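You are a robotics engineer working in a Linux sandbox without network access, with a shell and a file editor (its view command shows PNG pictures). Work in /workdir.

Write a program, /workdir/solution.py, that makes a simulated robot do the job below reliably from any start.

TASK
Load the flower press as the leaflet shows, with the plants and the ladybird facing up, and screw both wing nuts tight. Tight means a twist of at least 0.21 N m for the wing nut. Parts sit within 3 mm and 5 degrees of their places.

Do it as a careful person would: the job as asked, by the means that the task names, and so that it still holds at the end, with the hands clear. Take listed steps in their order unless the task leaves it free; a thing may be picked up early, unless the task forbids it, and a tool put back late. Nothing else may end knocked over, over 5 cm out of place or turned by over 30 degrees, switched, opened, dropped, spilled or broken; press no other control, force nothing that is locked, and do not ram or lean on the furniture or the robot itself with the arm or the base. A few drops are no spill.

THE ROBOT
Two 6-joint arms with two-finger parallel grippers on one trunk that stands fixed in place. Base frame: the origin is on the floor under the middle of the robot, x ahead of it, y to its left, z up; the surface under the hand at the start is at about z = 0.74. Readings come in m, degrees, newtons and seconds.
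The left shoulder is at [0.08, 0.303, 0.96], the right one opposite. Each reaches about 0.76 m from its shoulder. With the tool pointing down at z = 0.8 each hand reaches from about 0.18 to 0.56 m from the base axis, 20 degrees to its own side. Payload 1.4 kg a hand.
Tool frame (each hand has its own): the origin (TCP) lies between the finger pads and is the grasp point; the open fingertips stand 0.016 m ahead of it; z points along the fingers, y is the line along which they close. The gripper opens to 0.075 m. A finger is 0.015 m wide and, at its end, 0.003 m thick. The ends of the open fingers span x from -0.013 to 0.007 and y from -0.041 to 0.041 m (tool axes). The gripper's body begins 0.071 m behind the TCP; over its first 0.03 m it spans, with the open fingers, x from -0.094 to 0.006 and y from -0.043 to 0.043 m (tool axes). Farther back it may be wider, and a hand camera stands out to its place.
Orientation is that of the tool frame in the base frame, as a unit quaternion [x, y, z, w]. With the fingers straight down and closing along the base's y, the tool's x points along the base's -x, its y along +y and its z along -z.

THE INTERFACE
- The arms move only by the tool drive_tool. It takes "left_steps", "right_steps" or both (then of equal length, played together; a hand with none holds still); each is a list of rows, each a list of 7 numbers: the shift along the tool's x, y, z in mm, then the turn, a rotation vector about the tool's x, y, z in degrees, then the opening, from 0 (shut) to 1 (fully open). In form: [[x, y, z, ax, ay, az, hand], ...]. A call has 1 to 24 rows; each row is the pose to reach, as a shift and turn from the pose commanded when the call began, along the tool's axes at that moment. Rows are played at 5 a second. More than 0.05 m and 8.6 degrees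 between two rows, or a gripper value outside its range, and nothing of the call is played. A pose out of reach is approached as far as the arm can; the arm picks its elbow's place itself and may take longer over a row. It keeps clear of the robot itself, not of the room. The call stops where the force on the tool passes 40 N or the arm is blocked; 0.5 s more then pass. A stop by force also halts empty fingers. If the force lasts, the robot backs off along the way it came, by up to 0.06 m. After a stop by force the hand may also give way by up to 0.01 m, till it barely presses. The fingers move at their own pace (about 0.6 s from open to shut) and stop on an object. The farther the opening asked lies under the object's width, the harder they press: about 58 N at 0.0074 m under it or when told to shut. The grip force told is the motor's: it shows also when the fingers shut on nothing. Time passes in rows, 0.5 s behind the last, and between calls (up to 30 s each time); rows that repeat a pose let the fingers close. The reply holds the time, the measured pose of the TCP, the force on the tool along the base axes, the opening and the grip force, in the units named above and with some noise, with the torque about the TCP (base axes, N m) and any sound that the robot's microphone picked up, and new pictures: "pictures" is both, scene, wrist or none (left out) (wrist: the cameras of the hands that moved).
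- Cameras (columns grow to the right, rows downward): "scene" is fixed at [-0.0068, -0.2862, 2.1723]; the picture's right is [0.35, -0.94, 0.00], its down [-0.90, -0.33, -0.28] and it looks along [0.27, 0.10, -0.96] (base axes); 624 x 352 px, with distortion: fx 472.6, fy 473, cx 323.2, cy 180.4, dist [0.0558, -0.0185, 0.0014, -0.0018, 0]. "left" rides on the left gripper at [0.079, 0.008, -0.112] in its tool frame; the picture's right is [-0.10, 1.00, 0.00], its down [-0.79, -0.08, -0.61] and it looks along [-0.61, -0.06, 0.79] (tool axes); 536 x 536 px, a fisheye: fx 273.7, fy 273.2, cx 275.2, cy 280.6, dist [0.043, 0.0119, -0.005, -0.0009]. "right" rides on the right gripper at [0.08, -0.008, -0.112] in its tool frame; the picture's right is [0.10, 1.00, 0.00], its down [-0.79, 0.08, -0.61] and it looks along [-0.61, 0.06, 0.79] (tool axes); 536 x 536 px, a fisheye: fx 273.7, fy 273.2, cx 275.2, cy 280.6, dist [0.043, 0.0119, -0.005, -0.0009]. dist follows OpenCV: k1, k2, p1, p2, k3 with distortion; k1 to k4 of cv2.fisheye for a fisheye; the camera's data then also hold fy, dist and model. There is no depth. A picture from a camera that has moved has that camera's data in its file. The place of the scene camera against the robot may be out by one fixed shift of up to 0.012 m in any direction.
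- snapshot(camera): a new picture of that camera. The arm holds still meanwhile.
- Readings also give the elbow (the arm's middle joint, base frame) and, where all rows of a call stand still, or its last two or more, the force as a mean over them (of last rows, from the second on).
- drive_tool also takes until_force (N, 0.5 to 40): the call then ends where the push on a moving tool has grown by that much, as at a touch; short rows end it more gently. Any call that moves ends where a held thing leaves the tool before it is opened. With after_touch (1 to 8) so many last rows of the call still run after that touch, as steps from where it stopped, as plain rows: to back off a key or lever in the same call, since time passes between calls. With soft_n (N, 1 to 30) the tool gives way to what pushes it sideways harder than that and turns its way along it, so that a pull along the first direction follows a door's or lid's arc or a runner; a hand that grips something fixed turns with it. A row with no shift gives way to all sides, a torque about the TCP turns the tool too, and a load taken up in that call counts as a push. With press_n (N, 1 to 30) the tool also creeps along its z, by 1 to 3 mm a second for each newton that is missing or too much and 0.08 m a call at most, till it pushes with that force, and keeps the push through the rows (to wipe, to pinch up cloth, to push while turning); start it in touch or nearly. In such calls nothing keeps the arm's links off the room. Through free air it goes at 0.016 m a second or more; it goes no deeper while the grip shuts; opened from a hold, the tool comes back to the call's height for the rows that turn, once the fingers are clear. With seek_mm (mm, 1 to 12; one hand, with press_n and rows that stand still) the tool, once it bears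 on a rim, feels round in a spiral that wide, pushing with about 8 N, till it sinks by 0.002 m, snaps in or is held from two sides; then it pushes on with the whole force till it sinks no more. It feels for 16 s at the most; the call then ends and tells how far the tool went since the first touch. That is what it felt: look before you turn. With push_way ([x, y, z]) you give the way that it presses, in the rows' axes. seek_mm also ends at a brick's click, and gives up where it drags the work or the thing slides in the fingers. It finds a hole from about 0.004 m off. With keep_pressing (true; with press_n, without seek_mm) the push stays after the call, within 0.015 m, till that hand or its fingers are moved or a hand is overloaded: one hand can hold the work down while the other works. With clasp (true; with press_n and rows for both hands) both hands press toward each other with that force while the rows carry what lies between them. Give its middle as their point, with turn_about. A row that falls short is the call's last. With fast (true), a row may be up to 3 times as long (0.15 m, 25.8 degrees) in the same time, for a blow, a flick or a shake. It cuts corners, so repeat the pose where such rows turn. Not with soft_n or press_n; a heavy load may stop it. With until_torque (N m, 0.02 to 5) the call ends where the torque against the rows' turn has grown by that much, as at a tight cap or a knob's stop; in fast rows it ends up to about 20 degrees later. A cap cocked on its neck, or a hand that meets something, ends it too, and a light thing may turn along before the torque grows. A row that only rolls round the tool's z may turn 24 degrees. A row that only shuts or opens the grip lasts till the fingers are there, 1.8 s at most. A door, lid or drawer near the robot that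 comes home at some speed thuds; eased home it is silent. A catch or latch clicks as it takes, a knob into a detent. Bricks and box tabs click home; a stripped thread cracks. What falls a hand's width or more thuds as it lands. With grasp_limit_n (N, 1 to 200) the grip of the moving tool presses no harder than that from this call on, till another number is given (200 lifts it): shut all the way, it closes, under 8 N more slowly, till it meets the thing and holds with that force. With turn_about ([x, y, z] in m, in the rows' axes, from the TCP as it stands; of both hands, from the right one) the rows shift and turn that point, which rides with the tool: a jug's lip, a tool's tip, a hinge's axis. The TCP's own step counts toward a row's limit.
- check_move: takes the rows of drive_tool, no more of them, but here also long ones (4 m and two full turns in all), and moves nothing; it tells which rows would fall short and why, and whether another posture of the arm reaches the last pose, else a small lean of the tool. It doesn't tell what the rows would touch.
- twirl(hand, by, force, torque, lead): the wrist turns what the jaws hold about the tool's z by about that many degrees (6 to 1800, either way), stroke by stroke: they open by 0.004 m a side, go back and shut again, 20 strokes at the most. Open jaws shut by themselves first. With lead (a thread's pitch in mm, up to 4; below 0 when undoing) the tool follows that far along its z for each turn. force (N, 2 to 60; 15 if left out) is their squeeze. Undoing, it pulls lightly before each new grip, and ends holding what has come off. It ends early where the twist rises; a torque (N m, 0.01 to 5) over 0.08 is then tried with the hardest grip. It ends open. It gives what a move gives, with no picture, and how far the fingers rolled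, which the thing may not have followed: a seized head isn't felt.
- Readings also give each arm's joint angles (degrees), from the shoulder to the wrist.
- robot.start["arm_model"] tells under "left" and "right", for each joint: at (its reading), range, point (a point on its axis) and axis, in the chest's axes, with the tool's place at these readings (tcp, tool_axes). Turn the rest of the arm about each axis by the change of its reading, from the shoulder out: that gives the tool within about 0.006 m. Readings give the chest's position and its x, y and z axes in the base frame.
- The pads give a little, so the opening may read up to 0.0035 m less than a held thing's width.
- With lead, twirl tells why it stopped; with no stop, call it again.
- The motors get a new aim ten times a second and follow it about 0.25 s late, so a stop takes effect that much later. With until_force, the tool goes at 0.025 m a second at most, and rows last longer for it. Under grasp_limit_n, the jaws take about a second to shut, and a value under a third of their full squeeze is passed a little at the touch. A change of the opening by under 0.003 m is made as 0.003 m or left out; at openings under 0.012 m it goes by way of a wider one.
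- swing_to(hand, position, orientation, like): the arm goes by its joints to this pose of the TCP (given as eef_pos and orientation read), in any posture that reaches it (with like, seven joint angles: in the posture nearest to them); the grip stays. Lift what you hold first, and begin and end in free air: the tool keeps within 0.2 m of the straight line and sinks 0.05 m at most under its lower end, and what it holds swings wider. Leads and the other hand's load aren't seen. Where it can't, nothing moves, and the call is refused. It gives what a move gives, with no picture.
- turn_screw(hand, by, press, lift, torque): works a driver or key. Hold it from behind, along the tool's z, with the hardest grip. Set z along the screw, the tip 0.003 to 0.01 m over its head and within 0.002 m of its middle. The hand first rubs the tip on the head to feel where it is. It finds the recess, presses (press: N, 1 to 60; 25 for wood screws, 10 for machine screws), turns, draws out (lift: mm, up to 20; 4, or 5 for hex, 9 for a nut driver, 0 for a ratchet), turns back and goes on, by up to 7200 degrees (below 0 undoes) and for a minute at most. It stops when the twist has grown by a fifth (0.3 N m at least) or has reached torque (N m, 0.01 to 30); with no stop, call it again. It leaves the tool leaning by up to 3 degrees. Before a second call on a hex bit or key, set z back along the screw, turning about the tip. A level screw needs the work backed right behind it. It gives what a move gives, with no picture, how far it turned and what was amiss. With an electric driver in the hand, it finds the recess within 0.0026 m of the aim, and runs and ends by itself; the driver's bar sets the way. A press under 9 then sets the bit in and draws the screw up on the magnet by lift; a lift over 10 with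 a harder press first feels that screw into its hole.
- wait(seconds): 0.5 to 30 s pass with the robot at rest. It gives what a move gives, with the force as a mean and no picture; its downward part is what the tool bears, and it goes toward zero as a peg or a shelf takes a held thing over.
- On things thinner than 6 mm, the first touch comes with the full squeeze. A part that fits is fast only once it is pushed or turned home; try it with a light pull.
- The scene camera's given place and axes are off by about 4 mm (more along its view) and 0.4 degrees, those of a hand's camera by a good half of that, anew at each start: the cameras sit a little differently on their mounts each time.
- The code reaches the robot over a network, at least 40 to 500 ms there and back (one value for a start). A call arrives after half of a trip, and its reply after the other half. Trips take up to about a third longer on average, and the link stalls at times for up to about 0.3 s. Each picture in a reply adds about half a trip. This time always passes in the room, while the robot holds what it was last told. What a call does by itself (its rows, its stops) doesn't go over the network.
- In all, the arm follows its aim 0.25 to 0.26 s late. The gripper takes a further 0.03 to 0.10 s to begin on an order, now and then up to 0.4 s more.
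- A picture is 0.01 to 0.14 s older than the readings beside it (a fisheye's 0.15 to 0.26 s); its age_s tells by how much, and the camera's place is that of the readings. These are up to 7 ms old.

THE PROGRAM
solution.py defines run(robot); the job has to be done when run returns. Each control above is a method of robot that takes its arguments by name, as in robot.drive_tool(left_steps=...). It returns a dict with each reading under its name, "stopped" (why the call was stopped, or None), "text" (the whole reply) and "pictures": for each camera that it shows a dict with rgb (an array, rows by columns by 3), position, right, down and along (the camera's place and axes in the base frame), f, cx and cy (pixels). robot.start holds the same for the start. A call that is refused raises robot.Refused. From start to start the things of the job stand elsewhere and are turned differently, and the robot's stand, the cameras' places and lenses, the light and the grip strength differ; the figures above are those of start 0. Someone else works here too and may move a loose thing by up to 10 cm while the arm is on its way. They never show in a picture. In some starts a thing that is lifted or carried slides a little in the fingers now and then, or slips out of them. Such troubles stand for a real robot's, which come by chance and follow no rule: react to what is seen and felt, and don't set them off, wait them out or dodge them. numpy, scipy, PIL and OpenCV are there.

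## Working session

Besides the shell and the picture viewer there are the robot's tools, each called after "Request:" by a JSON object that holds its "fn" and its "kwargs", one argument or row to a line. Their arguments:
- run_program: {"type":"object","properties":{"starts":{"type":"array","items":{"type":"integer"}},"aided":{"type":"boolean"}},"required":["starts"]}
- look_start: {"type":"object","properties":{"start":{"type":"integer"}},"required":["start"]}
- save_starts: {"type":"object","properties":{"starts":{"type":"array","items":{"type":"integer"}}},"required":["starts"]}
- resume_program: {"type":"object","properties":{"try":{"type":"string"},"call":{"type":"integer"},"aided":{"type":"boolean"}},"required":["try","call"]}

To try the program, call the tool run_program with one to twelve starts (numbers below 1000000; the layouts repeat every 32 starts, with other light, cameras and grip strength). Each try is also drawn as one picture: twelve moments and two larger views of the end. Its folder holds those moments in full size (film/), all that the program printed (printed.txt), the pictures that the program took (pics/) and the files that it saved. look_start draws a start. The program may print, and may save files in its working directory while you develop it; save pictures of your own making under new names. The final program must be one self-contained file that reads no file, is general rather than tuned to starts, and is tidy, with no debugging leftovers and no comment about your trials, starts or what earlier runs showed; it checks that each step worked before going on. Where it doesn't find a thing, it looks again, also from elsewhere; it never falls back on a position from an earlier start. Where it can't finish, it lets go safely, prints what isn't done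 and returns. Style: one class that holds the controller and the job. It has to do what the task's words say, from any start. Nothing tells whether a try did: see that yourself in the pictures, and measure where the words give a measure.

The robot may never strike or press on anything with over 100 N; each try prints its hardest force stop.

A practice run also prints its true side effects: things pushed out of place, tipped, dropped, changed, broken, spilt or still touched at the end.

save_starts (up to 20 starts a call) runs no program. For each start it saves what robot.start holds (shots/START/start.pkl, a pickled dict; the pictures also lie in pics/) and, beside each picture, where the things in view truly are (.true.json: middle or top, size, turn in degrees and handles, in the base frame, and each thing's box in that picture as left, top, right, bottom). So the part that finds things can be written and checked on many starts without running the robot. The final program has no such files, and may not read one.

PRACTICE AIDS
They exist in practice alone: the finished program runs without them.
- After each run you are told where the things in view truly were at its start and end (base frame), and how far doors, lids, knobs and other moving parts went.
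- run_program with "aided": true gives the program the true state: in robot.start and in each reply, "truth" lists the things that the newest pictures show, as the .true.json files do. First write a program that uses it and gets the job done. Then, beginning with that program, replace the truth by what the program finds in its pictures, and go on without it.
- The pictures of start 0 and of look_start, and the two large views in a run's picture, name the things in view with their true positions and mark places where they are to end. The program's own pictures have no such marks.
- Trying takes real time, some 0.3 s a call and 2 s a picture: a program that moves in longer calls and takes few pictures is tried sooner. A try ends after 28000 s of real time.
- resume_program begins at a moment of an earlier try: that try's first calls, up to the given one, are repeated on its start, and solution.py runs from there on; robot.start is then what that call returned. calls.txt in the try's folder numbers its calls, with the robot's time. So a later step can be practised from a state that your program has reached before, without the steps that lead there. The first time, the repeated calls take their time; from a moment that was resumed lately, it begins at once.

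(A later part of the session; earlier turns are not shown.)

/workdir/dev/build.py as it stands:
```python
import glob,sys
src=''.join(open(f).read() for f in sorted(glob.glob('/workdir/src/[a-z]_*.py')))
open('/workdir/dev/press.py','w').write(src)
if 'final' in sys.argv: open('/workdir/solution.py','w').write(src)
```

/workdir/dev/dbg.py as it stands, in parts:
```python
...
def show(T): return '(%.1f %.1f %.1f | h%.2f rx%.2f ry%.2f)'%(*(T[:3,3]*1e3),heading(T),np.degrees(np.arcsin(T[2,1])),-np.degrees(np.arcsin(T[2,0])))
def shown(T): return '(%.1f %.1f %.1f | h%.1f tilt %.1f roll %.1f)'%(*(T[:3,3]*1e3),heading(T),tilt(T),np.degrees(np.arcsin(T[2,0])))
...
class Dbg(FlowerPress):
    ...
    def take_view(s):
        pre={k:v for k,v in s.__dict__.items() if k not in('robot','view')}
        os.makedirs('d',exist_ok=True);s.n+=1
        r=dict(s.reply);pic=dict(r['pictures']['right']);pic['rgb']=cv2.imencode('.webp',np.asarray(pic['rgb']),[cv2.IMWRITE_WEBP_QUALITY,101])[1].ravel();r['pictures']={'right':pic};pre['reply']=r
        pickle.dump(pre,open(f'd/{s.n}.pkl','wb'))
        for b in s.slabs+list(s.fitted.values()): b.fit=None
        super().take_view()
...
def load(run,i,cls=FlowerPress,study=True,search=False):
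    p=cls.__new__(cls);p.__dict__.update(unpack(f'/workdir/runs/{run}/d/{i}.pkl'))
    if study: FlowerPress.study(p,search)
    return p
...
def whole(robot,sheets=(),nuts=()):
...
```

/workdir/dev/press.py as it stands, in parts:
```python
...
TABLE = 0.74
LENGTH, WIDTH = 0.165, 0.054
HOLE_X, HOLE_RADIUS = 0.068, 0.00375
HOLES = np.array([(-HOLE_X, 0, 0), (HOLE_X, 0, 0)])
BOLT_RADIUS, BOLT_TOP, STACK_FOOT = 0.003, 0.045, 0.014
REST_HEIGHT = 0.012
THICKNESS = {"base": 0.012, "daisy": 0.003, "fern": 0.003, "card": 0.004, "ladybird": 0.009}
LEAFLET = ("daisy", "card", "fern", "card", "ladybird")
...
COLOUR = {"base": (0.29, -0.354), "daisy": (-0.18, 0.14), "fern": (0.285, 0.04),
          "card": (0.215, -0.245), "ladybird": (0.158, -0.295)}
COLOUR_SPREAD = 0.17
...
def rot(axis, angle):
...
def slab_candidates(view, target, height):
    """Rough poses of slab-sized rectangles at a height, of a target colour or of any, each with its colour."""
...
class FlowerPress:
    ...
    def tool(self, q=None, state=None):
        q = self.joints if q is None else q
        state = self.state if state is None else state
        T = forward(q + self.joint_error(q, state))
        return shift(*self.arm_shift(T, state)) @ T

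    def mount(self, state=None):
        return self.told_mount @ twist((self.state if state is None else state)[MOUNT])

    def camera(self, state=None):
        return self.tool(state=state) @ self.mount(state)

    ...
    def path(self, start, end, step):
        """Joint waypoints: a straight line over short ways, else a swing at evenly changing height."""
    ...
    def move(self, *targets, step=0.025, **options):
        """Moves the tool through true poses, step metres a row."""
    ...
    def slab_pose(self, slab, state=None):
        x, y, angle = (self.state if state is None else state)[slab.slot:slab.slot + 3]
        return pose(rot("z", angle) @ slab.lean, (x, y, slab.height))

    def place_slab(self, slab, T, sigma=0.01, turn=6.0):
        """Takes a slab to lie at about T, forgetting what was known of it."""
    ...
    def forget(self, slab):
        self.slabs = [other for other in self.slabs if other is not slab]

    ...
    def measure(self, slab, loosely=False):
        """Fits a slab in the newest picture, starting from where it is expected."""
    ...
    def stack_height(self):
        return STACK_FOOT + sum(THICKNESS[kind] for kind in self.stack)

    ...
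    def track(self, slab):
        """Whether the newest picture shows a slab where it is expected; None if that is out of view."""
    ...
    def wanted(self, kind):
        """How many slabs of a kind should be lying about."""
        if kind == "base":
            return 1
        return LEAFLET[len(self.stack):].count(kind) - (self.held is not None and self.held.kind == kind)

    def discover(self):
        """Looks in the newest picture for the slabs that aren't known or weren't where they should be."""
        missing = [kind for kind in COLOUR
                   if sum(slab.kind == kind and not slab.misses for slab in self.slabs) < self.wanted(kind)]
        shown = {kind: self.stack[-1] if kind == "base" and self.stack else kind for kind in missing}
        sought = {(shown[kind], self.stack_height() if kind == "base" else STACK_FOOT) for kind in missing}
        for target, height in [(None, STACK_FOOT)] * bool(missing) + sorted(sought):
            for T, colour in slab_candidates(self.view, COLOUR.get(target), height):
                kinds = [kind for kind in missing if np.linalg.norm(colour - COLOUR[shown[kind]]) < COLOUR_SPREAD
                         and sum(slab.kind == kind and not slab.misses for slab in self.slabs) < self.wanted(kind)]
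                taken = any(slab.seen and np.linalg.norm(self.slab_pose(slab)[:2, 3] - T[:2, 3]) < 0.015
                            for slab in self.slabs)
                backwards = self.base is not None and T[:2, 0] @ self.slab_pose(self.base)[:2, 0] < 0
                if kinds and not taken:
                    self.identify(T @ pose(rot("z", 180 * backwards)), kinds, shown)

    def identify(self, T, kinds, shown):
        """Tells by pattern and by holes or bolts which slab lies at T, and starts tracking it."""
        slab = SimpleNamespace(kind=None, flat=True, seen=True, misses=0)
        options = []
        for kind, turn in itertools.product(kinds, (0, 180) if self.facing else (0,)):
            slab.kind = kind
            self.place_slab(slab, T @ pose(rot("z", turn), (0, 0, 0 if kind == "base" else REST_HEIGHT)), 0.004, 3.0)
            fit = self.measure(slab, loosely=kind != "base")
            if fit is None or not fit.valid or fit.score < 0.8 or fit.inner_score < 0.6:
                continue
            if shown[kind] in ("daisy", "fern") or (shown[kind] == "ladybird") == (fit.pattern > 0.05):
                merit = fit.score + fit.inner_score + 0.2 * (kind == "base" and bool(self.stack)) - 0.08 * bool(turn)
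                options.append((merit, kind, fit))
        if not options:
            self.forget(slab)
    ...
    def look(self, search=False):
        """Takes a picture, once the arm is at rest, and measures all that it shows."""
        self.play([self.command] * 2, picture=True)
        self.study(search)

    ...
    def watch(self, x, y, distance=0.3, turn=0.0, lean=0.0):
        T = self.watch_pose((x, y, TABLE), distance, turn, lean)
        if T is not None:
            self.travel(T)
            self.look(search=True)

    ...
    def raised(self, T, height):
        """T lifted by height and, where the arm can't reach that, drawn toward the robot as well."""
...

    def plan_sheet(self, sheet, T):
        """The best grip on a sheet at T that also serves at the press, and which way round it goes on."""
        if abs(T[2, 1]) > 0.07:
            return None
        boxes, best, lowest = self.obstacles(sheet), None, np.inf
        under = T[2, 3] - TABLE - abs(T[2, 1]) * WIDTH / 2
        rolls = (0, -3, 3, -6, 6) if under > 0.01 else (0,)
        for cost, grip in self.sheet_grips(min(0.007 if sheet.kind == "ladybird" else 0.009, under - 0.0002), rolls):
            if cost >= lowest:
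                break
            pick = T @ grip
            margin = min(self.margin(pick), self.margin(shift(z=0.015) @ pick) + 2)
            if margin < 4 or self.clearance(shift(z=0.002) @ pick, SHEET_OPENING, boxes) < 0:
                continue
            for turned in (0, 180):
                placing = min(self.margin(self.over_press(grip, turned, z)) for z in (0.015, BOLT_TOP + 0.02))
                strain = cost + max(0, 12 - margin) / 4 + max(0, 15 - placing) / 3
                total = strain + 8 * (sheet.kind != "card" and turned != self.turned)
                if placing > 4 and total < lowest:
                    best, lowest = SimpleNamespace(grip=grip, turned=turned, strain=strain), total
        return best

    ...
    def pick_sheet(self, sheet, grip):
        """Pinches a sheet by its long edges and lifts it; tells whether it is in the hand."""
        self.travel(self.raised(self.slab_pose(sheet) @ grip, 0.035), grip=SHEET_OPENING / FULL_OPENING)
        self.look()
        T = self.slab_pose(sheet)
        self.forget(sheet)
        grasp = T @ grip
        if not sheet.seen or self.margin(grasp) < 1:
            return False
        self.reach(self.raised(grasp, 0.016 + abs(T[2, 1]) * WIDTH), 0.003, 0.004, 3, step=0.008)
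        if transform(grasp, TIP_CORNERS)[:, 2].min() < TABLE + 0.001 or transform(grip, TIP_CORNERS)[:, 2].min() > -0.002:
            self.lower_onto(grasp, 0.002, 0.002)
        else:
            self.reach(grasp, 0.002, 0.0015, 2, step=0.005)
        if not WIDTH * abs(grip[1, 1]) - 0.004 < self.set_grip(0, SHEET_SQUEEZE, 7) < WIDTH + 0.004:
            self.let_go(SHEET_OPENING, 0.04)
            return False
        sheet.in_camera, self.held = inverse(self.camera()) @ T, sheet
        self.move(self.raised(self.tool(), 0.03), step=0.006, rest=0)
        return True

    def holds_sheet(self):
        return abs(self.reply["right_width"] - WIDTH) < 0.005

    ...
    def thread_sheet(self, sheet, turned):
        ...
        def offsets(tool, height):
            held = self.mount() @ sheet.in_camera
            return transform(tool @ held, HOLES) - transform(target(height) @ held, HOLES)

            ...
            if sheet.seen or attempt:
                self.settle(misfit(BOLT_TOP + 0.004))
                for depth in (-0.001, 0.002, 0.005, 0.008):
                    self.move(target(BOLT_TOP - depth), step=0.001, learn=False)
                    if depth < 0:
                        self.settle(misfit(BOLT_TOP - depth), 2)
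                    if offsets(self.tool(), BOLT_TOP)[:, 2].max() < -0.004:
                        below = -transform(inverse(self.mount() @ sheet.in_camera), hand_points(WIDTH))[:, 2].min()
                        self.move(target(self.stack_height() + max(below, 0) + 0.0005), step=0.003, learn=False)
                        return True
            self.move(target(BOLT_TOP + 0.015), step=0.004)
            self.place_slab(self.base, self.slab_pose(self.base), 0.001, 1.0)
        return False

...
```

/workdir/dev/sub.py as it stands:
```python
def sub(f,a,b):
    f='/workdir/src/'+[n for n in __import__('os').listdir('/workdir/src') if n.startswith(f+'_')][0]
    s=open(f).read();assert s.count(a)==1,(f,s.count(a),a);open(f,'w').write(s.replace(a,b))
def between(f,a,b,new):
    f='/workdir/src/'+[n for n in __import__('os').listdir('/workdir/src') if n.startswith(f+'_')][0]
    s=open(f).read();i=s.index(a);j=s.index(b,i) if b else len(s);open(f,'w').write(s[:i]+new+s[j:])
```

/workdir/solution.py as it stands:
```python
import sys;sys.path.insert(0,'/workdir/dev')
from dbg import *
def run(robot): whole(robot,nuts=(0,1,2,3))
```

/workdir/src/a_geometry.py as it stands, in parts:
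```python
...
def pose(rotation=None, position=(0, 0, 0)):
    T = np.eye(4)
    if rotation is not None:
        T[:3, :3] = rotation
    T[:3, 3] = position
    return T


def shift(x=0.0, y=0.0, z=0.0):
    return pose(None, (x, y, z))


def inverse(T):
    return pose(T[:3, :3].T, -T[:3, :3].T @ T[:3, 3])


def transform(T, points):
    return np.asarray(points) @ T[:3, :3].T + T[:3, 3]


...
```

View /workdir/view/a.jpg

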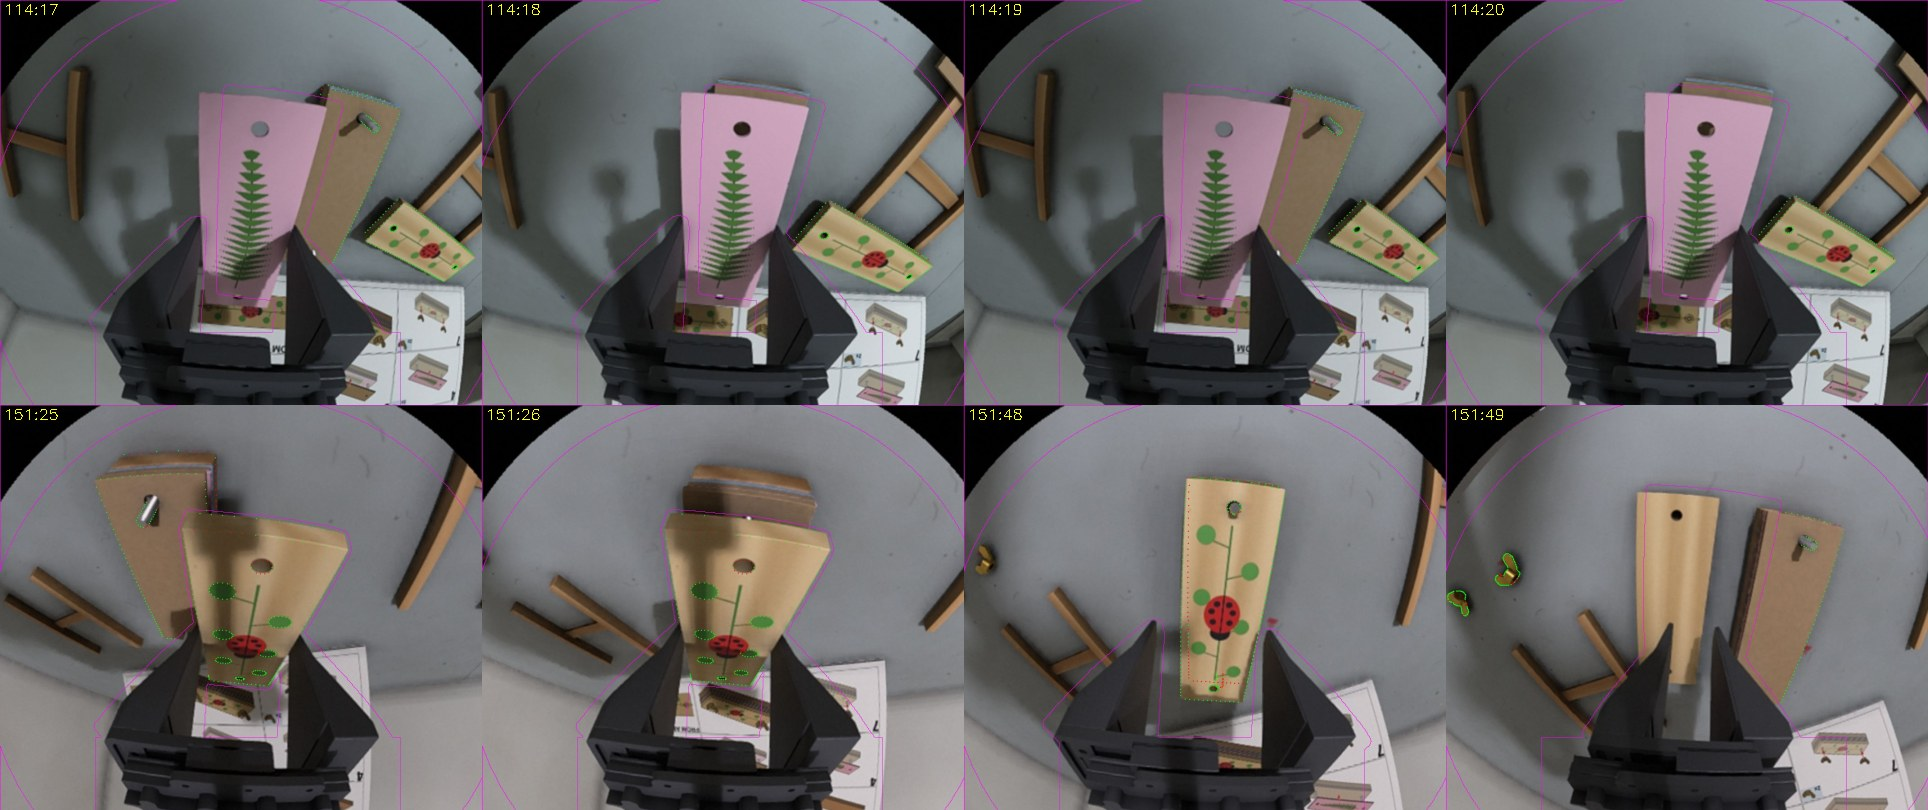

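```bash
cd /workdir && grep -H "held thing\|the held" runs/03[1-9]*/log.txt runs/04*/log.txt | cut -c6-125; cat > /tmp/t4.py <<'E'
import sys,time;sys.path.insert(0,'/workdir/dev')
from dbg import *
p=load('038_start114',17,study=False);print(show(p.mount()@p.held.in_camera));p.take_view();print(p.held.seen,show(p.mount()@p.held.in_camera))
for run,i in (('042_start151',k) for k in (30,31,32,33,34,35,36)):
    p=load(run,i,search=True);print(i,[(b.kind,b.seen) for b in p.slabs],[(show(T),c) for T,c in slab_candidates(p.view,COLOUR['ladybird'],STACK_FOOT)])
import glob
for run in ('042_start128','042_start135','042_start150','042_start156','036_start68'):
  for i in (1,2,3,4):
    p=load(run,i,search=True);print([(b.kind[:4],'%.2f'%b.fit.pattern) for b in p.slabs if b.seen and b.kind in('daisy','fern')],end='')
  print()
E
python /tmp/t4.py
```

```text
031_start39/log.txt:  call 216 t 470.5 tool (373.4 -311.0 758.6 | h-54.74 rx0.10 ry-40.56) w 0.0166 F [-0.9, 0.3, 0.7] 0
031_start40/log.txt:  call 16 t 40.8 tool (498.2 -58.8 818.8 | h63.16 rx0.67 ry-7.79) w 0.031 F [3.6, 3.0, 0.0] -0.01 st
031_start40/log.txt:  call 54 t 130.5 tool (453.5 -230.2 818.0 | h-6.90 rx0.38 ry0.42) w 0.0268 F [1.1, 0.6, 0.3] -0.01 
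036_start65/log.txt:  call 367 t 807.2 tool (294.3 -199.2 768.9 | h33.21 rx0.48 ry37.12) w 0.0003 F [-1.4, 0.4, 2.6] -0.
036_start65/log.txt:  call 727 t 1517.9 tool (392.9 -397.4 768.5 | h-42.82 rx-0.12 ry20.93) w 0.0086 F [0.4, 0.6, 0.7] 0
036_start65/log.txt:  call 739 t 1541.2 tool (392.9 -409.4 774.8 | h-82.89 rx0.24 ry30.44) w 0.0 F [-0.3, -0.3, 0.8] -0.
036_start65/log.txt:  call 786 t 1635.1 tool (407.2 -412.9 764.0 | h73.90 rx0.35 ry-35.82) w 0.0116 F [-1.4, 0.8, 1.1] 0
036_start65/log.txt:  call 852 t 1776.6 tool (391.9 -180.8 758.0 | h6.48 rx0.09 ry-45.12) w 0.0119 F [0.0, 0.2, -0.2] 0.
036_start65/log.txt:  call 1107 t 2308.8 tool (434.5 -384.5 761.9 | h8.38 rx-0.21 ry-0.40) w 0.0122 F [1.8, -0.9, 2.0] -
036_start65/log.txt:  call 1155 t 2403.4 tool (423.8 -297.1 770.2 | h-90.79 rx0.34 ry-30.20) w 0.0 F [0.8, -0.1, -2.1] -
036_start67/log.txt:  call 241 t 521.6 tool (486.4 -244.6 761.9 | h-17.60 rx-0.72 ry-31.84) w 0.0119 F [-0.8, 0.2, 1.0] 
036_start68/log.txt:  call 333 t 730.0 tool (382.7 -176.1 768.1 | h133.62 rx-0.53 ry-9.59) w 0.0032 F [0.2, 0.4, -1.5] 0
036_start69/log.txt:  call 235 t 483.8 tool (440.0 -325.6 791.3 | h-5.20 rx1.20 ry-3.02) w 0.0 F [0.7, 0.5, 4.1] -0.04 s
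036_start72/log.txt:  call 425 t 885.9 tool (437.8 -295.3 770.5 | h-65.45 rx-0.66 ry32.87) w 0.0011 F [-0.3, 0.5, 0.5] -
036_start72/log.txt:  call 535 t 1128.3 tool (445.0 -306.3 766.8 | h-63.84 rx0.33 ry35.77) w 0.0033 F [0.0, 0.3, 1.0] 0.
036_start74/log.txt:  call 27 t 64.6 tool (519.5 -248.3 821.3 | h-84.13 rx-0.38 ry-0.03) w 0.0238 F [0.1, -1.0, 0.1] 0.0
036_start75/log.txt:  call 162 t 380.8 tool (418.9 -266.4 776.9 | h97.02 rx0.67 ry-37.64) w 0.0023 F [0.5, -0.7, -0.3] -
036_start75/log.txt:  call 243 t 577.2 tool (416.8 -349.9 759.4 | h-48.03 rx-0.34 ry-40.38) w 0.0053 F [0.2, 0.2, 0.2] -
036_start75/log.txt:  call 300 t 708.5 tool (399.0 -420.6 816.1 | h80.02 rx0.28 ry39.53) w 0.0 F [-0.7, -0.6, 0.9] 0.03 
036_start75/log.txt:  call 311 t 732.2 tool (325.2 -410.2 758.8 | h55.42 rx0.26 ry-40.38) w 0.0101 F [-0.3, 0.4, 0.1] 0.
036_start75/log.txt:  call 382 t 906.4 tool (424.6 -300.1 781.1 | h58.22 rx-0.59 ry19.44) w 0.0127 F [1.4, 0.5, -2.7] -0
036_start76/log.txt:  call 206 t 421.2 tool (541.3 -234.5 822.1 | h26.33 rx1.18 ry-11.98) w 0.0238 F [0.0, -0.4, 0.2] 0.
036_start76/log.txt:  call 277 t 562.0 tool (425.0 -255.4 757.1 | h110.55 rx-0.26 ry-29.89) w 0.0079 F [-0.7, -0.5, 2.4]
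036_start76/log.txt:  call 641 t 1341.0 tool (416.3 -314.3 758.0 | h94.88 rx-0.05 ry-35.14) w 0.0097 F [1.1, 0.3, -0.2] 
037_start79/log.txt:  call 175 t 373.4 tool (616.0 -354.4 774.7 | h-14.31 rx-0.19 ry-20.81) w 0.0 F [-0.3, 0.0, 0.2] -0.
037_start79/log.txt:  call 412 t 927.8 tool (401.1 -210.5 773.1 | h102.03 rx-0.67 ry-25.00) w 0.0 F [0.8, 0.3, -1.9] 0.0
037_start81/log.txt:  call 258 t 638.1 tool (370.0 -126.1 759.0 | h113.52 rx-0.40 ry-24.79) w 0.0205 F [-0.9, -0.9, 0.5]
037_start83/log.txt:  call 268 t 542.4 tool (424.9 -350.7 773.9 | h-120.27 rx0.17 ry10.23) w 0.0107 F [-0.6, 0.0, -2.0] 
037_start83/log.txt:  call 538 t 1120.6 tool (548.2 -188.7 805.0 | h87.35 rx-0.01 ry-14.65) w 0.0 F [0.3, 0.4, 2.0] -0.0
037_start83/log.txt:  call 607 t 1233.7 tool (383.6 -223.5 774.9 | h-105.14 rx0.40 ry30.28) w 0.0166 F [0.8, -0.8, -2.2]
037_start83/log.txt:  call 699 t 1420.0 tool (394.8 -183.6 762.8 | h-3.75 rx-0.32 ry21.07) w 0.0152 F [1.9, 1.5, -0.9] 0
038_start100/log.txt:  call 45 t 116.5 tool (385.6 -205.6 775.1 | h98.17 rx0.16 ry-0.14) w 0.0266 F [0.6, -0.5, 0.0] 0.0
038_start99/log.txt:  call 86 t 218.7 tool (431.3 -449.7 788.6 | h39.17 rx-0.04 ry-9.89) w 0.0462 F [1.5, -0.1, -1.6] 0.
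042_start128/log.txt:  call 179 t 399.4 tool (374.4 -393.3 762.2 | h74.27 rx-1.00 ry-29.94) w 0.0126 F [-0.6, -0.6, -0.2
042_start128/log.txt:  call 349 t 799.9 tool (400.3 -405.1 758.5 | h99.08 rx-0.14 ry0.23) w 0.0133 F [-0.4, -1.3, 2.8] -
042_start128/log.txt:  call 479 t 1093.4 tool (390.3 -325.3 826.9 | h-57.55 rx-2.81 ry-34.12) w 0.0 F [2.3, 0.2, -0.7] -
042_start129/log.txt:  call 460 t 1071.6 tool (401.0 -170.8 766.1 | h-55.93 rx0.61 ry-25.60) w 0.0092 F [-1.3, -0.1, 0.5
042_start130/log.txt:  call 586 t 1295.8 tool (416.0 -401.9 778.3 | h-62.63 rx-0.48 ry10.42) w 0.0 F [-1.1, 0.0, 1.3] -0
042_start130/log.txt:  call 636 t 1394.5 tool (428.8 -394.1 761.5 | h-107.42 rx0.59 ry-29.77) w 0.0165 F [-0.4, -0.3, -0
042_start131/log.txt:  call 397 t 947.5 tool (401.8 -180.3 824.2 | h14.64 rx0.38 ry10.27) w 0.0 F [3.6, -0.3, -0.9] 0.05
042_start131/log.txt:  call 448 t 1055.5 tool (394.1 -180.0 764.0 | h31.39 rx0.89 ry-25.96) w 0.0121 F [-0.8, -1.0, 1.2]
042_start137/log.txt:  call 62 t 150.0 tool (434.8 -369.5 819.3 | h-0.91 rx0.17 ry0.00) w 0.0356 F [0.0, 0.3, -0.4] -0.0
042_start151/log.txt:  call 217 t 511.3 tool (454.8 -315.2 811.0 | h-31.25 rx-0.30 ry-0.07) w 0.0364 F [0.6, 0.2, 1.7] -
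(-3.7 11.7 29.2 | h-0.08 rx1.68 ry9.68)
False (-3.7 11.7 29.2 | h-0.08 rx1.68 ry9.68)
30 [('base', False)] [('(492.0 -260.0 740.0 | h-30.00 rx0.00 ry-0.00)', array([ 0.19, -0.30], dtype=float32)), ('(594.0 -272.0 740.0 | h-130.00 rx0.00 ry-0.00)', array([ 0.19, -0.31], dtype=float32))]
31 [('base', False)] [('(486.0 -254.0 740.0 | h-30.00 rx0.00 ry-0.00)', array([ 0.17, -0.28], dtype=float32))]
32 [('base', True)] [('(492.0 -272.0 740.0 | h-35.00 rx0.00 ry-0.00)', array([ 0.17, -0.30], dtype=float32)), ('(732.0 -407.0 740.0 | h-125.00 rx0.00 ry-0.00)', array([ 0.20, -0.33], dtype=float32)), ('(576.0 -338.0 740.0 | h-45.00 rx0.00 ry-0.00)', array([ 0.17, -0.29], dtype=float32))]
33 [('base', False)] [('(498.0 -269.0 740.0 | h-35.00 rx0.00 ry-0.00)', array([ 0.18, -0.30], dtype=float32))]
34 [('base', False)] [('(531.0 -293.0 740.0 | h-5.00 rx0.00 ry-0.00)', array([ 0.17, -0.29], dtype=float32)), ('(468.0 -257.0 740.0 | h-50.00 rx0.00 ry-0.00)', array([ 0.18, -0.29], dtype=float32))]
35 [('base', True)] [('(765.0 -341.0 740.0 | h-125.00 rx0.00 ry-0.00)', array([ 0.19, -0.31], dtype=float32))]
36 [('base', False)] [('(540.0 -293.0 740.0 | h-10.00 rx0.00 ry-0.00)', array([ 0.17, -0.29], dtype=float32)), ('(462.0 -248.0 740.0 | h-50.00 rx0.00 ry-0.00)', array([ 0.18, -0.29], dtype=float32))]
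[('dais', '0.01'), ('fern', '0.15')][('fern', '0.14')][('dais', '0.02'), ('fern', '0.14')][('dais', '0.02')]
[('dais', '0.00'), ('fern', '0.00')][('fern', '0.08')][('dais', '0.01'), ('fern', '0.12')][('dais', '0.02')]
[('dais', '0.03')][('fern', '0.14')][('dais', '0.04'), ('fern', '0.12')][('dais', '0.04')]
[('dais', '0.02'), ('fern', '0.13')][('fern', '0.14')][('dais', '0.03'), ('fern', '0.14')][('dais', '0.03')]
[('dais', '0.02'), ('fern', '0.13')]Traceback (most recent call last):
  File "/tmp/t4.py", line 9, in <module>
    p=load(run,i,search=True);print([(b.kind[:4],'%.2f'%b.fit.pattern) for b in p.slabs if b.seen and b.kind in('daisy','fern')],end='')
  File "/workdir/dev/dbg.py", line 87, in load
    p=cls.__new__(cls);p.__dict__.update(unpack(f'/workdir/runs/{run}/d/{i}.pkl'))
                                         ~~~~~~^^^^^^^^^^^^^^^^^^^^^^^^^^^^^^^^^^
  File "/workdir/dev/dbg.py", line 83, in unpack
    d=pickle.load(open(path,'rb'));pic=(d['reply'].get('pictures') or {}).get('right')
                  ~~~~^^^^^^^^^^^
FileNotFoundError: [Errno 2] No such file or directory: '/workdir/runs/036_start68/d/2.pkl'
```

```bash
cd /workdir && cat > /tmp/e4.py <<'E'
import sys;sys.path.insert(0,'/workdir/dev')
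from sub import *
sub('e','''        sheet.in_camera, self.held = inverse(self.camera()) @ T, sheet
        self.move(self.raised(self.tool(), 0.03), step=0.006, rest=0)
''','''        held = inverse(self.tool()) @ T
        sheet.in_camera, self.held = inverse(self.mount()) @ shift(y=inverse(grip)[1, 3] - held[1, 3]) @ held, sheet
        self.move(self.raised(self.tool(), 0.045 if self.lies_on_press(T) else 0.03), step=0.006, rest=0)
''')
sub('e','''    def plan_sheet(self, sheet, T):''','''    def lies_on_press(self, T):
        return (abs(transform(inverse(self.slab_pose(self.base)), T[:3, 3])[:2]) < [LENGTH / 2, WIDTH / 2]).all()

    def plan_sheet(self, sheet, T):''')
sub('e','''        under = T[2, 3] - TABLE - abs(T[2, 1]) * WIDTH / 2
''','''        under = T[2, 3] - TABLE - abs(T[2, 1]) * WIDTH / 2 - self.lies_on_press(T) * (self.stack_height() + 0.001)
''')
sub('e','''                        self.move(target(self.stack_height() + max(below, 0) + 0.0005), step=0.003, learn=False)
                        return True
''','''                        self.move(target(self.stack_height() + max(below, 0) + 0.0005), step=0.003, learn=False,
                                  picture=True)
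                        self.take_view()
                        if offsets(self.tool(), BOLT_TOP)[:, 2].max() < -0.004 or not self.holds_sheet():
                            return True
                        break
''')
between('c','''        sought = {''','''    def identify''','''        sought = {(shown[kind], self.stack_height() if kind == "base" else STACK_FOOT) for kind in missing}
        sought |= {(kind, BOLT_TOP) for kind in missing if self.rests and LEAFLET[len(self.stack):][:1] == (kind,)}
        for target, height in [(None, STACK_FOOT)] * bool(missing) + sorted(sought):
            for T, colour in slab_candidates(self.view, COLOUR.get(target), height):
                kinds = [kind for kind in missing if np.linalg.norm(colour - COLOUR[shown[kind]]) < COLOUR_SPREAD
                         and sum(slab.kind == kind and not slab.misses for slab in self.slabs) < self.wanted(kind)]
                taken = any(slab.seen and np.linalg.norm(self.slab_pose(slab)[:2, 3] - T[:2, 3]) < 0.015
                            for slab in self.slabs)
                backwards = self.base is not None and T[:2, 0] @ self.slab_pose(self.base)[:2, 0] < 0
                if height == BOLT_TOP:
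                    if target in kinds and self.lies_on_press(T):
                        self.identify(T, [target], shown, BOLT_TOP - 0.006)
                elif kinds and not taken:
                    self.identify(T @ pose(rot("z", 180 * backwards)), kinds, shown, REST_HEIGHT)

''')
sub('c','def identify(self, T, kinds, shown):','def identify(self, T, kinds, shown, sheet_height):')
sub('c','(0, 0, 0 if kind == "base" else REST_HEIGHT)), 0.004, 3.0)','(0, 0, 0 if kind == "base" else sheet_height)), 0.004, 3.0)')
E
python /tmp/e4.py && python dev/build.py; cat > /tmp/t4.py <<'E'
import sys,time;sys.path.insert(0,'/workdir/dev')
from dbg import *
p=load('038_start114',17,study=False);h=p.mount()@p.held.in_camera;p.held.in_camera=inverse(p.mount())@shift(y=-h[1,3])@h;p.take_view();print(p.held.seen,show(p.mount()@p.held.in_camera))
for run,i in (('042_start151',k) for k in range(30,47)):
    p=load(run,i,search=True);print(i,[(b.kind,b.seen,show(p.slab_pose(b))) for b in p.slabs])
E
python /tmp/t4.py; sed -n 70,83p runs/038_start114/calls.txt
```

```text
True (-5.3 1.0 15.0 | h0.14 rx0.31 ry10.14)
30 [('base', False, '(494.0 -265.4 740.0 | h-31.35 rx0.00 ry-0.00)')]
31 [('base', False, '(494.0 -265.4 740.0 | h-31.35 rx0.00 ry-0.00)')]
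32 [('base', True, '(493.0 -266.6 740.0 | h-30.37 rx0.00 ry-0.00)'), ('ladybird', True, '(494.5 -266.3 778.3 | h-31.76 rx1.33 ry-5.87)')]
33 [('base', False, '(493.0 -266.6 740.0 | h-30.37 rx0.00 ry-0.00)')]
34 [('base', False, '(493.0 -266.6 740.0 | h-30.37 rx0.00 ry-0.00)')]
35 [('base', True, '(493.4 -265.7 740.0 | h-30.41 rx0.00 ry-0.00)')]
36 [('base', False, '(493.4 -265.7 740.0 | h-30.41 rx0.00 ry-0.00)')]
37 [('base', True, '(494.4 -265.7 740.0 | h-30.73 rx0.00 ry-0.00)')]
38 [('base', True, '(492.5 -265.1 740.0 | h-30.74 rx0.00 ry-0.00)')]
39 [('base', False, '(492.5 -265.1 740.0 | h-30.74 rx0.00 ry-0.00)')]
40 [('base', None, '(492.5 -265.1 740.0 | h-30.74 rx0.00 ry-0.00)')]
41 [('base', True, '(492.4 -265.2 740.0 | h-30.77 rx0.00 ry-0.00)')]
42 [('base', True, '(492.5 -265.0 740.0 | h-30.86 rx0.00 ry-0.00)')]
43 [('base', True, '(492.5 -264.9 740.0 | h-30.86 rx0.00 ry-0.00)'), ('ladybird', True, '(492.3 -267.8 777.0 | h-30.77 rx-0.06 ry-6.13)')]
44 [('base', True, '(493.0 -265.0 740.0 | h-30.88 rx0.00 ry-0.00)')]
45 [('base', None, '(493.0 -265.1 740.0 | h-30.83 rx0.00 ry-0.00)')]
46 [('base', None, '(493.0 -265.1 740.0 | h-30.83 rx0.00 ry-0.00)')]
70 174.0 s drive_tool
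71 175.1 s drive_tool
72 176.2 s drive_tool
73 178.5 s drive_tool
74 180.4 s drive_tool
75 181.9 s drive_tool
76 183.4 s drive_tool
77 184.9 s drive_tool
78 186.4 s drive_tool
79 187.9 s drive_tool
80 189.4 s drive_tool
81 192.5 s drive_tool
82 194.4 s drive_tool
83 199.9 s drive_tool
```

```bash
cd /workdir && cat > /tmp/t5.py <<'E'
import sys,time;sys.path.insert(0,'/workdir/dev')
from dbg import *
for i in (27,28,29,30,31,33,34):
    p=load('042_start151',i,search=False)
    if i<30: p.stack.pop()
    print(i,[(show(T),c) for T,c in slab_candidates(p.view,COLOUR['ladybird'],BOLT_TOP)])
    B=p.slab_pose(p.base);s=SimpleNamespace(kind='ladybird',flat=False,seen=True,misses=0)
    for T,c in slab_candidates(p.view,COLOUR['ladybird'],BOLT_TOP)[:1]+[(B,0)]:
      out=[]
      for pitch in (0,-8,8):
        p.place_slab(s,T@pose(rot('y',pitch),(0,0,.039)),.004,3);f=p.measure(s,True)
        out.append(f and '%.2f %.2f %.2f %s'%(f.score,f.inner_score,f.pattern,show(p.view.camera@f.pose)))
      print('   ',*out)
E
python /tmp/t5.py
```

```text
27 [('(480.0 -254.0 740.0 | h-30.00 rx0.00 ry-0.00)', array([ 0.19, -0.32], dtype=float32))]
    0.65 0.00 0.17 (485.5 -259.6 776.8 | h-31.25 rx-2.31 ry-6.33) 0.81 0.39 0.14 (490.7 -263.0 778.4 | h-31.34 rx-3.75 ry-7.22) 0.64 0.00 0.15 (485.6 -259.6 776.6 | h-31.25 rx-1.33 ry-6.38)
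    0.97 0.86 0.18 (494.6 -265.0 777.8 | h-31.28 rx0.03 ry-6.66) 0.81 0.39 0.15 (490.8 -263.0 778.4 | h-31.34 rx-3.20 ry-7.32) 0.63 0.14 0.14 (472.1 -251.5 775.0 | h-31.24 rx-2.24 ry-6.24)
28 [('(495.0 -269.0 740.0 | h-30.00 rx0.00 ry-0.00)', array([ 0.18, -0.28], dtype=float32))]
    0.98 0.86 0.17 (495.2 -270.1 777.9 | h-32.16 rx-0.67 ry-6.31) 0.97 0.79 0.17 (495.2 -270.0 777.8 | h-32.22 rx-0.49 ry-6.46) 0.97 0.86 0.17 (495.3 -270.1 778.0 | h-32.07 rx-0.97 ry-5.98)
    0.96 0.71 0.17 (495.2 -270.1 777.9 | h-32.15 rx-0.70 ry-6.25) 0.97 0.79 0.17 (495.2 -270.0 777.8 | h-32.22 rx-0.42 ry-6.49) 0.71 0.14 0.17 (484.8 -263.2 775.8 | h-32.25 rx1.10 ry-6.50)
29 [('(498.0 -269.0 740.0 | h-30.00 rx0.00 ry-0.00)', array([ 0.18, -0.29], dtype=float32)), ('(465.0 -200.0 740.0 | h-105.00 rx0.00 ry-0.00)', array([ 0.16, -0.26], dtype=float32))]
    0.96 0.82 0.15 (496.0 -266.6 777.3 | h-31.44 rx-0.44 ry-6.54) 0.96 0.82 0.15 (496.0 -266.6 777.3 | h-31.47 rx-0.43 ry-6.60) 0.65 0.14 0.10 (490.6 -269.6 785.6 | h-29.91 rx3.92 ry-3.84)
    0.53 0.11 0.12 (490.7 -268.7 780.5 | h-32.52 rx1.20 ry-11.98) 0.96 0.82 0.15 (496.0 -266.6 777.3 | h-31.47 rx-0.43 ry-6.61) 0.65 0.14 0.11 (490.4 -269.6 785.7 | h-30.02 rx3.69 ry-4.08)
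30 [('(498.0 -272.0 740.0 | h-30.00 rx0.00 ry-0.00)', array([ 0.19, -0.30], dtype=float32)), ('(564.0 -275.0 740.0 | h-150.00 rx0.00 ry-0.00)', array([ 0.19, -0.31], dtype=float32))]
    0.73 0.46 0.13 (497.4 -271.0 780.2 | h-29.10 rx3.36 ry-0.23) 0.72 0.61 0.15 (496.4 -269.4 778.4 | h-30.70 rx1.43 ry-4.01) 0.49 0.29 0.12 (496.8 -273.3 782.0 | h-29.78 rx2.88 ry2.06)
    0.73 0.46 0.13 (497.4 -271.0 780.1 | h-29.11 rx3.45 ry-0.29) 0.75 0.64 0.16 (496.1 -269.2 778.3 | h-31.05 rx0.80 ry-4.82) 0.53 0.50 0.14 (495.6 -273.2 777.5 | h-31.12 rx-4.08 ry4.61)
31 [('(498.0 -269.0 740.0 | h-30.00 rx0.00 ry-0.00)', array([ 0.17, -0.27], dtype=float32))]
    0.66 0.46 0.15 (495.6 -265.9 778.8 | h-31.83 rx0.71 ry-7.48) 0.68 0.36 0.12 (494.8 -266.7 781.5 | h-32.71 rx1.68 ry-9.66) 0.68 0.14 0.11 (493.4 -267.0 784.9 | h-31.46 rx12.40 ry-6.67)
    0.66 0.46 0.14 (495.5 -266.0 779.1 | h-31.95 rx0.76 ry-7.81) 0.68 0.36 0.12 (494.8 -266.6 781.4 | h-32.68 rx1.64 ry-9.67) 0.68 0.14 0.11 (493.3 -267.1 785.1 | h-31.42 rx11.41 ry-6.51)
33 [('(495.0 -269.0 740.0 | h-30.00 rx0.00 ry-0.00)', array([ 0.18, -0.31], dtype=float32)), ('(582.0 -320.0 740.0 | h-30.00 rx0.00 ry-0.00)', array([ 0.19, -0.31], dtype=float32))]
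    0.78 0.29 0.13 (490.9 -269.8 787.8 | h-27.77 rx1.73 ry0.81) 0.92 0.64 0.17 (494.7 -265.9 777.1 | h-31.33 rx-0.04 ry-6.55) 0.66 0.33 0.11 (490.7 -270.8 789.4 | h-26.73 rx6.00 ry2.98)
    0.76 0.29 0.13 (490.7 -269.7 787.6 | h-27.80 rx2.50 ry0.72) 0.92 0.64 0.16 (494.8 -265.9 776.8 | h-31.38 rx0.19 ry-6.68) 0.67 0.31 0.11 (489.8 -271.2 791.0 | h-26.47 rx5.71 ry3.50)
34 [('(492.0 -272.0 740.0 | h-25.00 rx0.00 ry-0.00)', array([ 0.18, -0.31], dtype=float32)), ('(477.0 -227.0 740.0 | h-155.00 rx0.00 ry-0.00)', array([ 0.17, -0.29], dtype=float32))]
    0.75 0.25 0.11 (482.0 -270.6 793.9 | h-27.67 rx4.33 ry-0.19) 0.80 0.32 0.11 (484.1 -268.5 788.9 | h-29.59 rx2.14 ry-3.62) 0.80 0.25 0.12 (478.0 -272.1 799.4 | h-26.69 rx5.05 ry1.54)
    0.76 0.14 0.11 (479.6 -270.7 795.9 | h-27.79 rx4.74 ry-0.53) 0.84 0.39 0.11 (483.8 -268.3 789.1 | h-29.63 rx1.89 ry-3.80) 0.82 0.25 0.11 (478.2 -272.0 799.2 | h-26.76 rx5.07 ry1.43)
```

```bash
cd /workdir && cat > /tmp/e5.py <<'E'
import sys;sys.path.insert(0,'/workdir/dev')
from sub import *
between('e','''    def sits_on_press''','''    def load_sheet''','''    def is_perched(self, kind):
        """Whether the newest picture shows a sheet resting on a bolt's tip; if so, it is tracked from now on."""
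        sheet = SimpleNamespace(kind=kind, flat=False, seen=True, misses=0)
        drop = BOLT_TOP - self.stack_height() + THICKNESS[kind]
        for way in (0, -1, 1):
            aslant = pose(rot("y", way * np.degrees(drop / 2 / HOLE_X)), (0, 0, BOLT_TOP - 0.002 - abs(way) * drop / 3))
            self.place_slab(sheet, self.slab_pose(self.base) @ aslant, 0.004, 3.0)
            if (self.track(sheet) and sheet.fit.score > 0.88
                    and transform(self.slab_pose(sheet), HOLES)[:, 2].max() > TABLE + BOLT_TOP - 0.005):
                return True
        self.forget(sheet)
        return False

    def sits_on_press(self, kind):
        """Looks whether the press now has this sheet on top, flat and on both bolts."""
        self.stack.append(kind)
        self.place_slab(self.base, self.slab_pose(self.base), 0.003, 2.0)
        self.look()
        for turn in (0, 60, None):
            if self.base.seen and self.base.fit.score > 0.85 and self.base.fit.inner_score > 0.5:
                return True
            if self.is_perched(kind):
                break
            if turn is not None:
                self.watch(*self.slab_pose(self.base)[:2, 3], 0.2, turn)
            elif self.base.seen:
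                return True
        self.stack.pop()
        return False

''')
E
python /tmp/e5.py && python dev/build.py; cat > /tmp/t5.py <<'E'
import sys,time,glob;sys.path.insert(0,'/workdir/dev')
from dbg import *
for i in (27,28,29):
    p=load('042_start151',i);print(p.is_perched('ladybird'),[(b.kind,show(p.slab_pose(b))) for b in p.slabs])
for d in sorted(glob.glob('/workdir/runs/042_*')):
    L=open(d+'/log.txt').read().split('\n');out=[]
    for a,b in zip(L,L[1:]):
        if b.startswith('< sits_on') and 'True' in b:
            p=load(d.split('/')[-1],int(a.split()[1]));out.append('%.2f/%.2f/%s'%(p.base.fit.score,p.base.fit.inner_score,p.is_perched(p.stack[-1])))
    print(d[-3:],*out)
E
python /tmp/t5.py
```

```text
True [('base', '(494.0 -265.4 740.0 | h-31.35 rx0.00 ry-0.00)'), ('ladybird', '(494.6 -265.0 777.8 | h-31.29 rx0.05 ry-6.67)')]
True [('base', '(494.0 -265.4 740.0 | h-31.35 rx0.00 ry-0.00)'), ('ladybird', '(495.3 -270.1 777.9 | h-32.13 rx-0.76 ry-6.22)')]
True [('base', '(494.0 -265.4 740.0 | h-31.35 rx0.00 ry-0.00)'), ('ladybird', '(496.0 -266.6 777.3 | h-31.45 rx-0.44 ry-6.55)')]
128 0.99/0.97/False 1.00/1.00/False 1.00/0.88/False 0.94/0.75/False 1.00/0.96/False
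129 1.00/0.78/False 0.97/0.88/False 0.99/0.72/False 0.86/0.77/False 1.00/0.63/False
130 0.99/0.90/False 0.99/0.88/False 0.98/0.69/False 1.00/0.84/False 1.00/0.92/False
131 1.00/0.65/False 1.00/0.88/False 0.99/0.78/False 0.97/1.00/False 1.00/0.81/False
135 0.99/0.68/False 0.99/0.84/False 1.00/0.68/False 0.96/0.71/False 0.99/0.72/False
137 0.99/0.97/False 0.97/0.81/False 1.00/0.71/False 0.85/0.74/False 1.00/0.78/False
150 0.99/0.85/False 0.98/0.91/False 0.99/0.74/False 0.99/0.97/False 1.00/1.00/False
151 0.99/0.92/False 1.00/0.62/False 0.99/0.75/False 0.98/0.84/False
156 0.99/0.85/False 0.99/0.88/False 0.99/0.78/False 0.98/0.94/False 1.00/0.73/False
159 1.00/0.64/False 0.90/0.75/False 1.00/0.65/False 0.97/0.74/False
```

```bash
cd /workdir && cat > solution.py <<'E'
import sys;sys.path.insert(0,'/workdir/dev')
from dbg import *
def run(robot): whole(robot,nuts=(3,))
E
```

```text
(no output)
```

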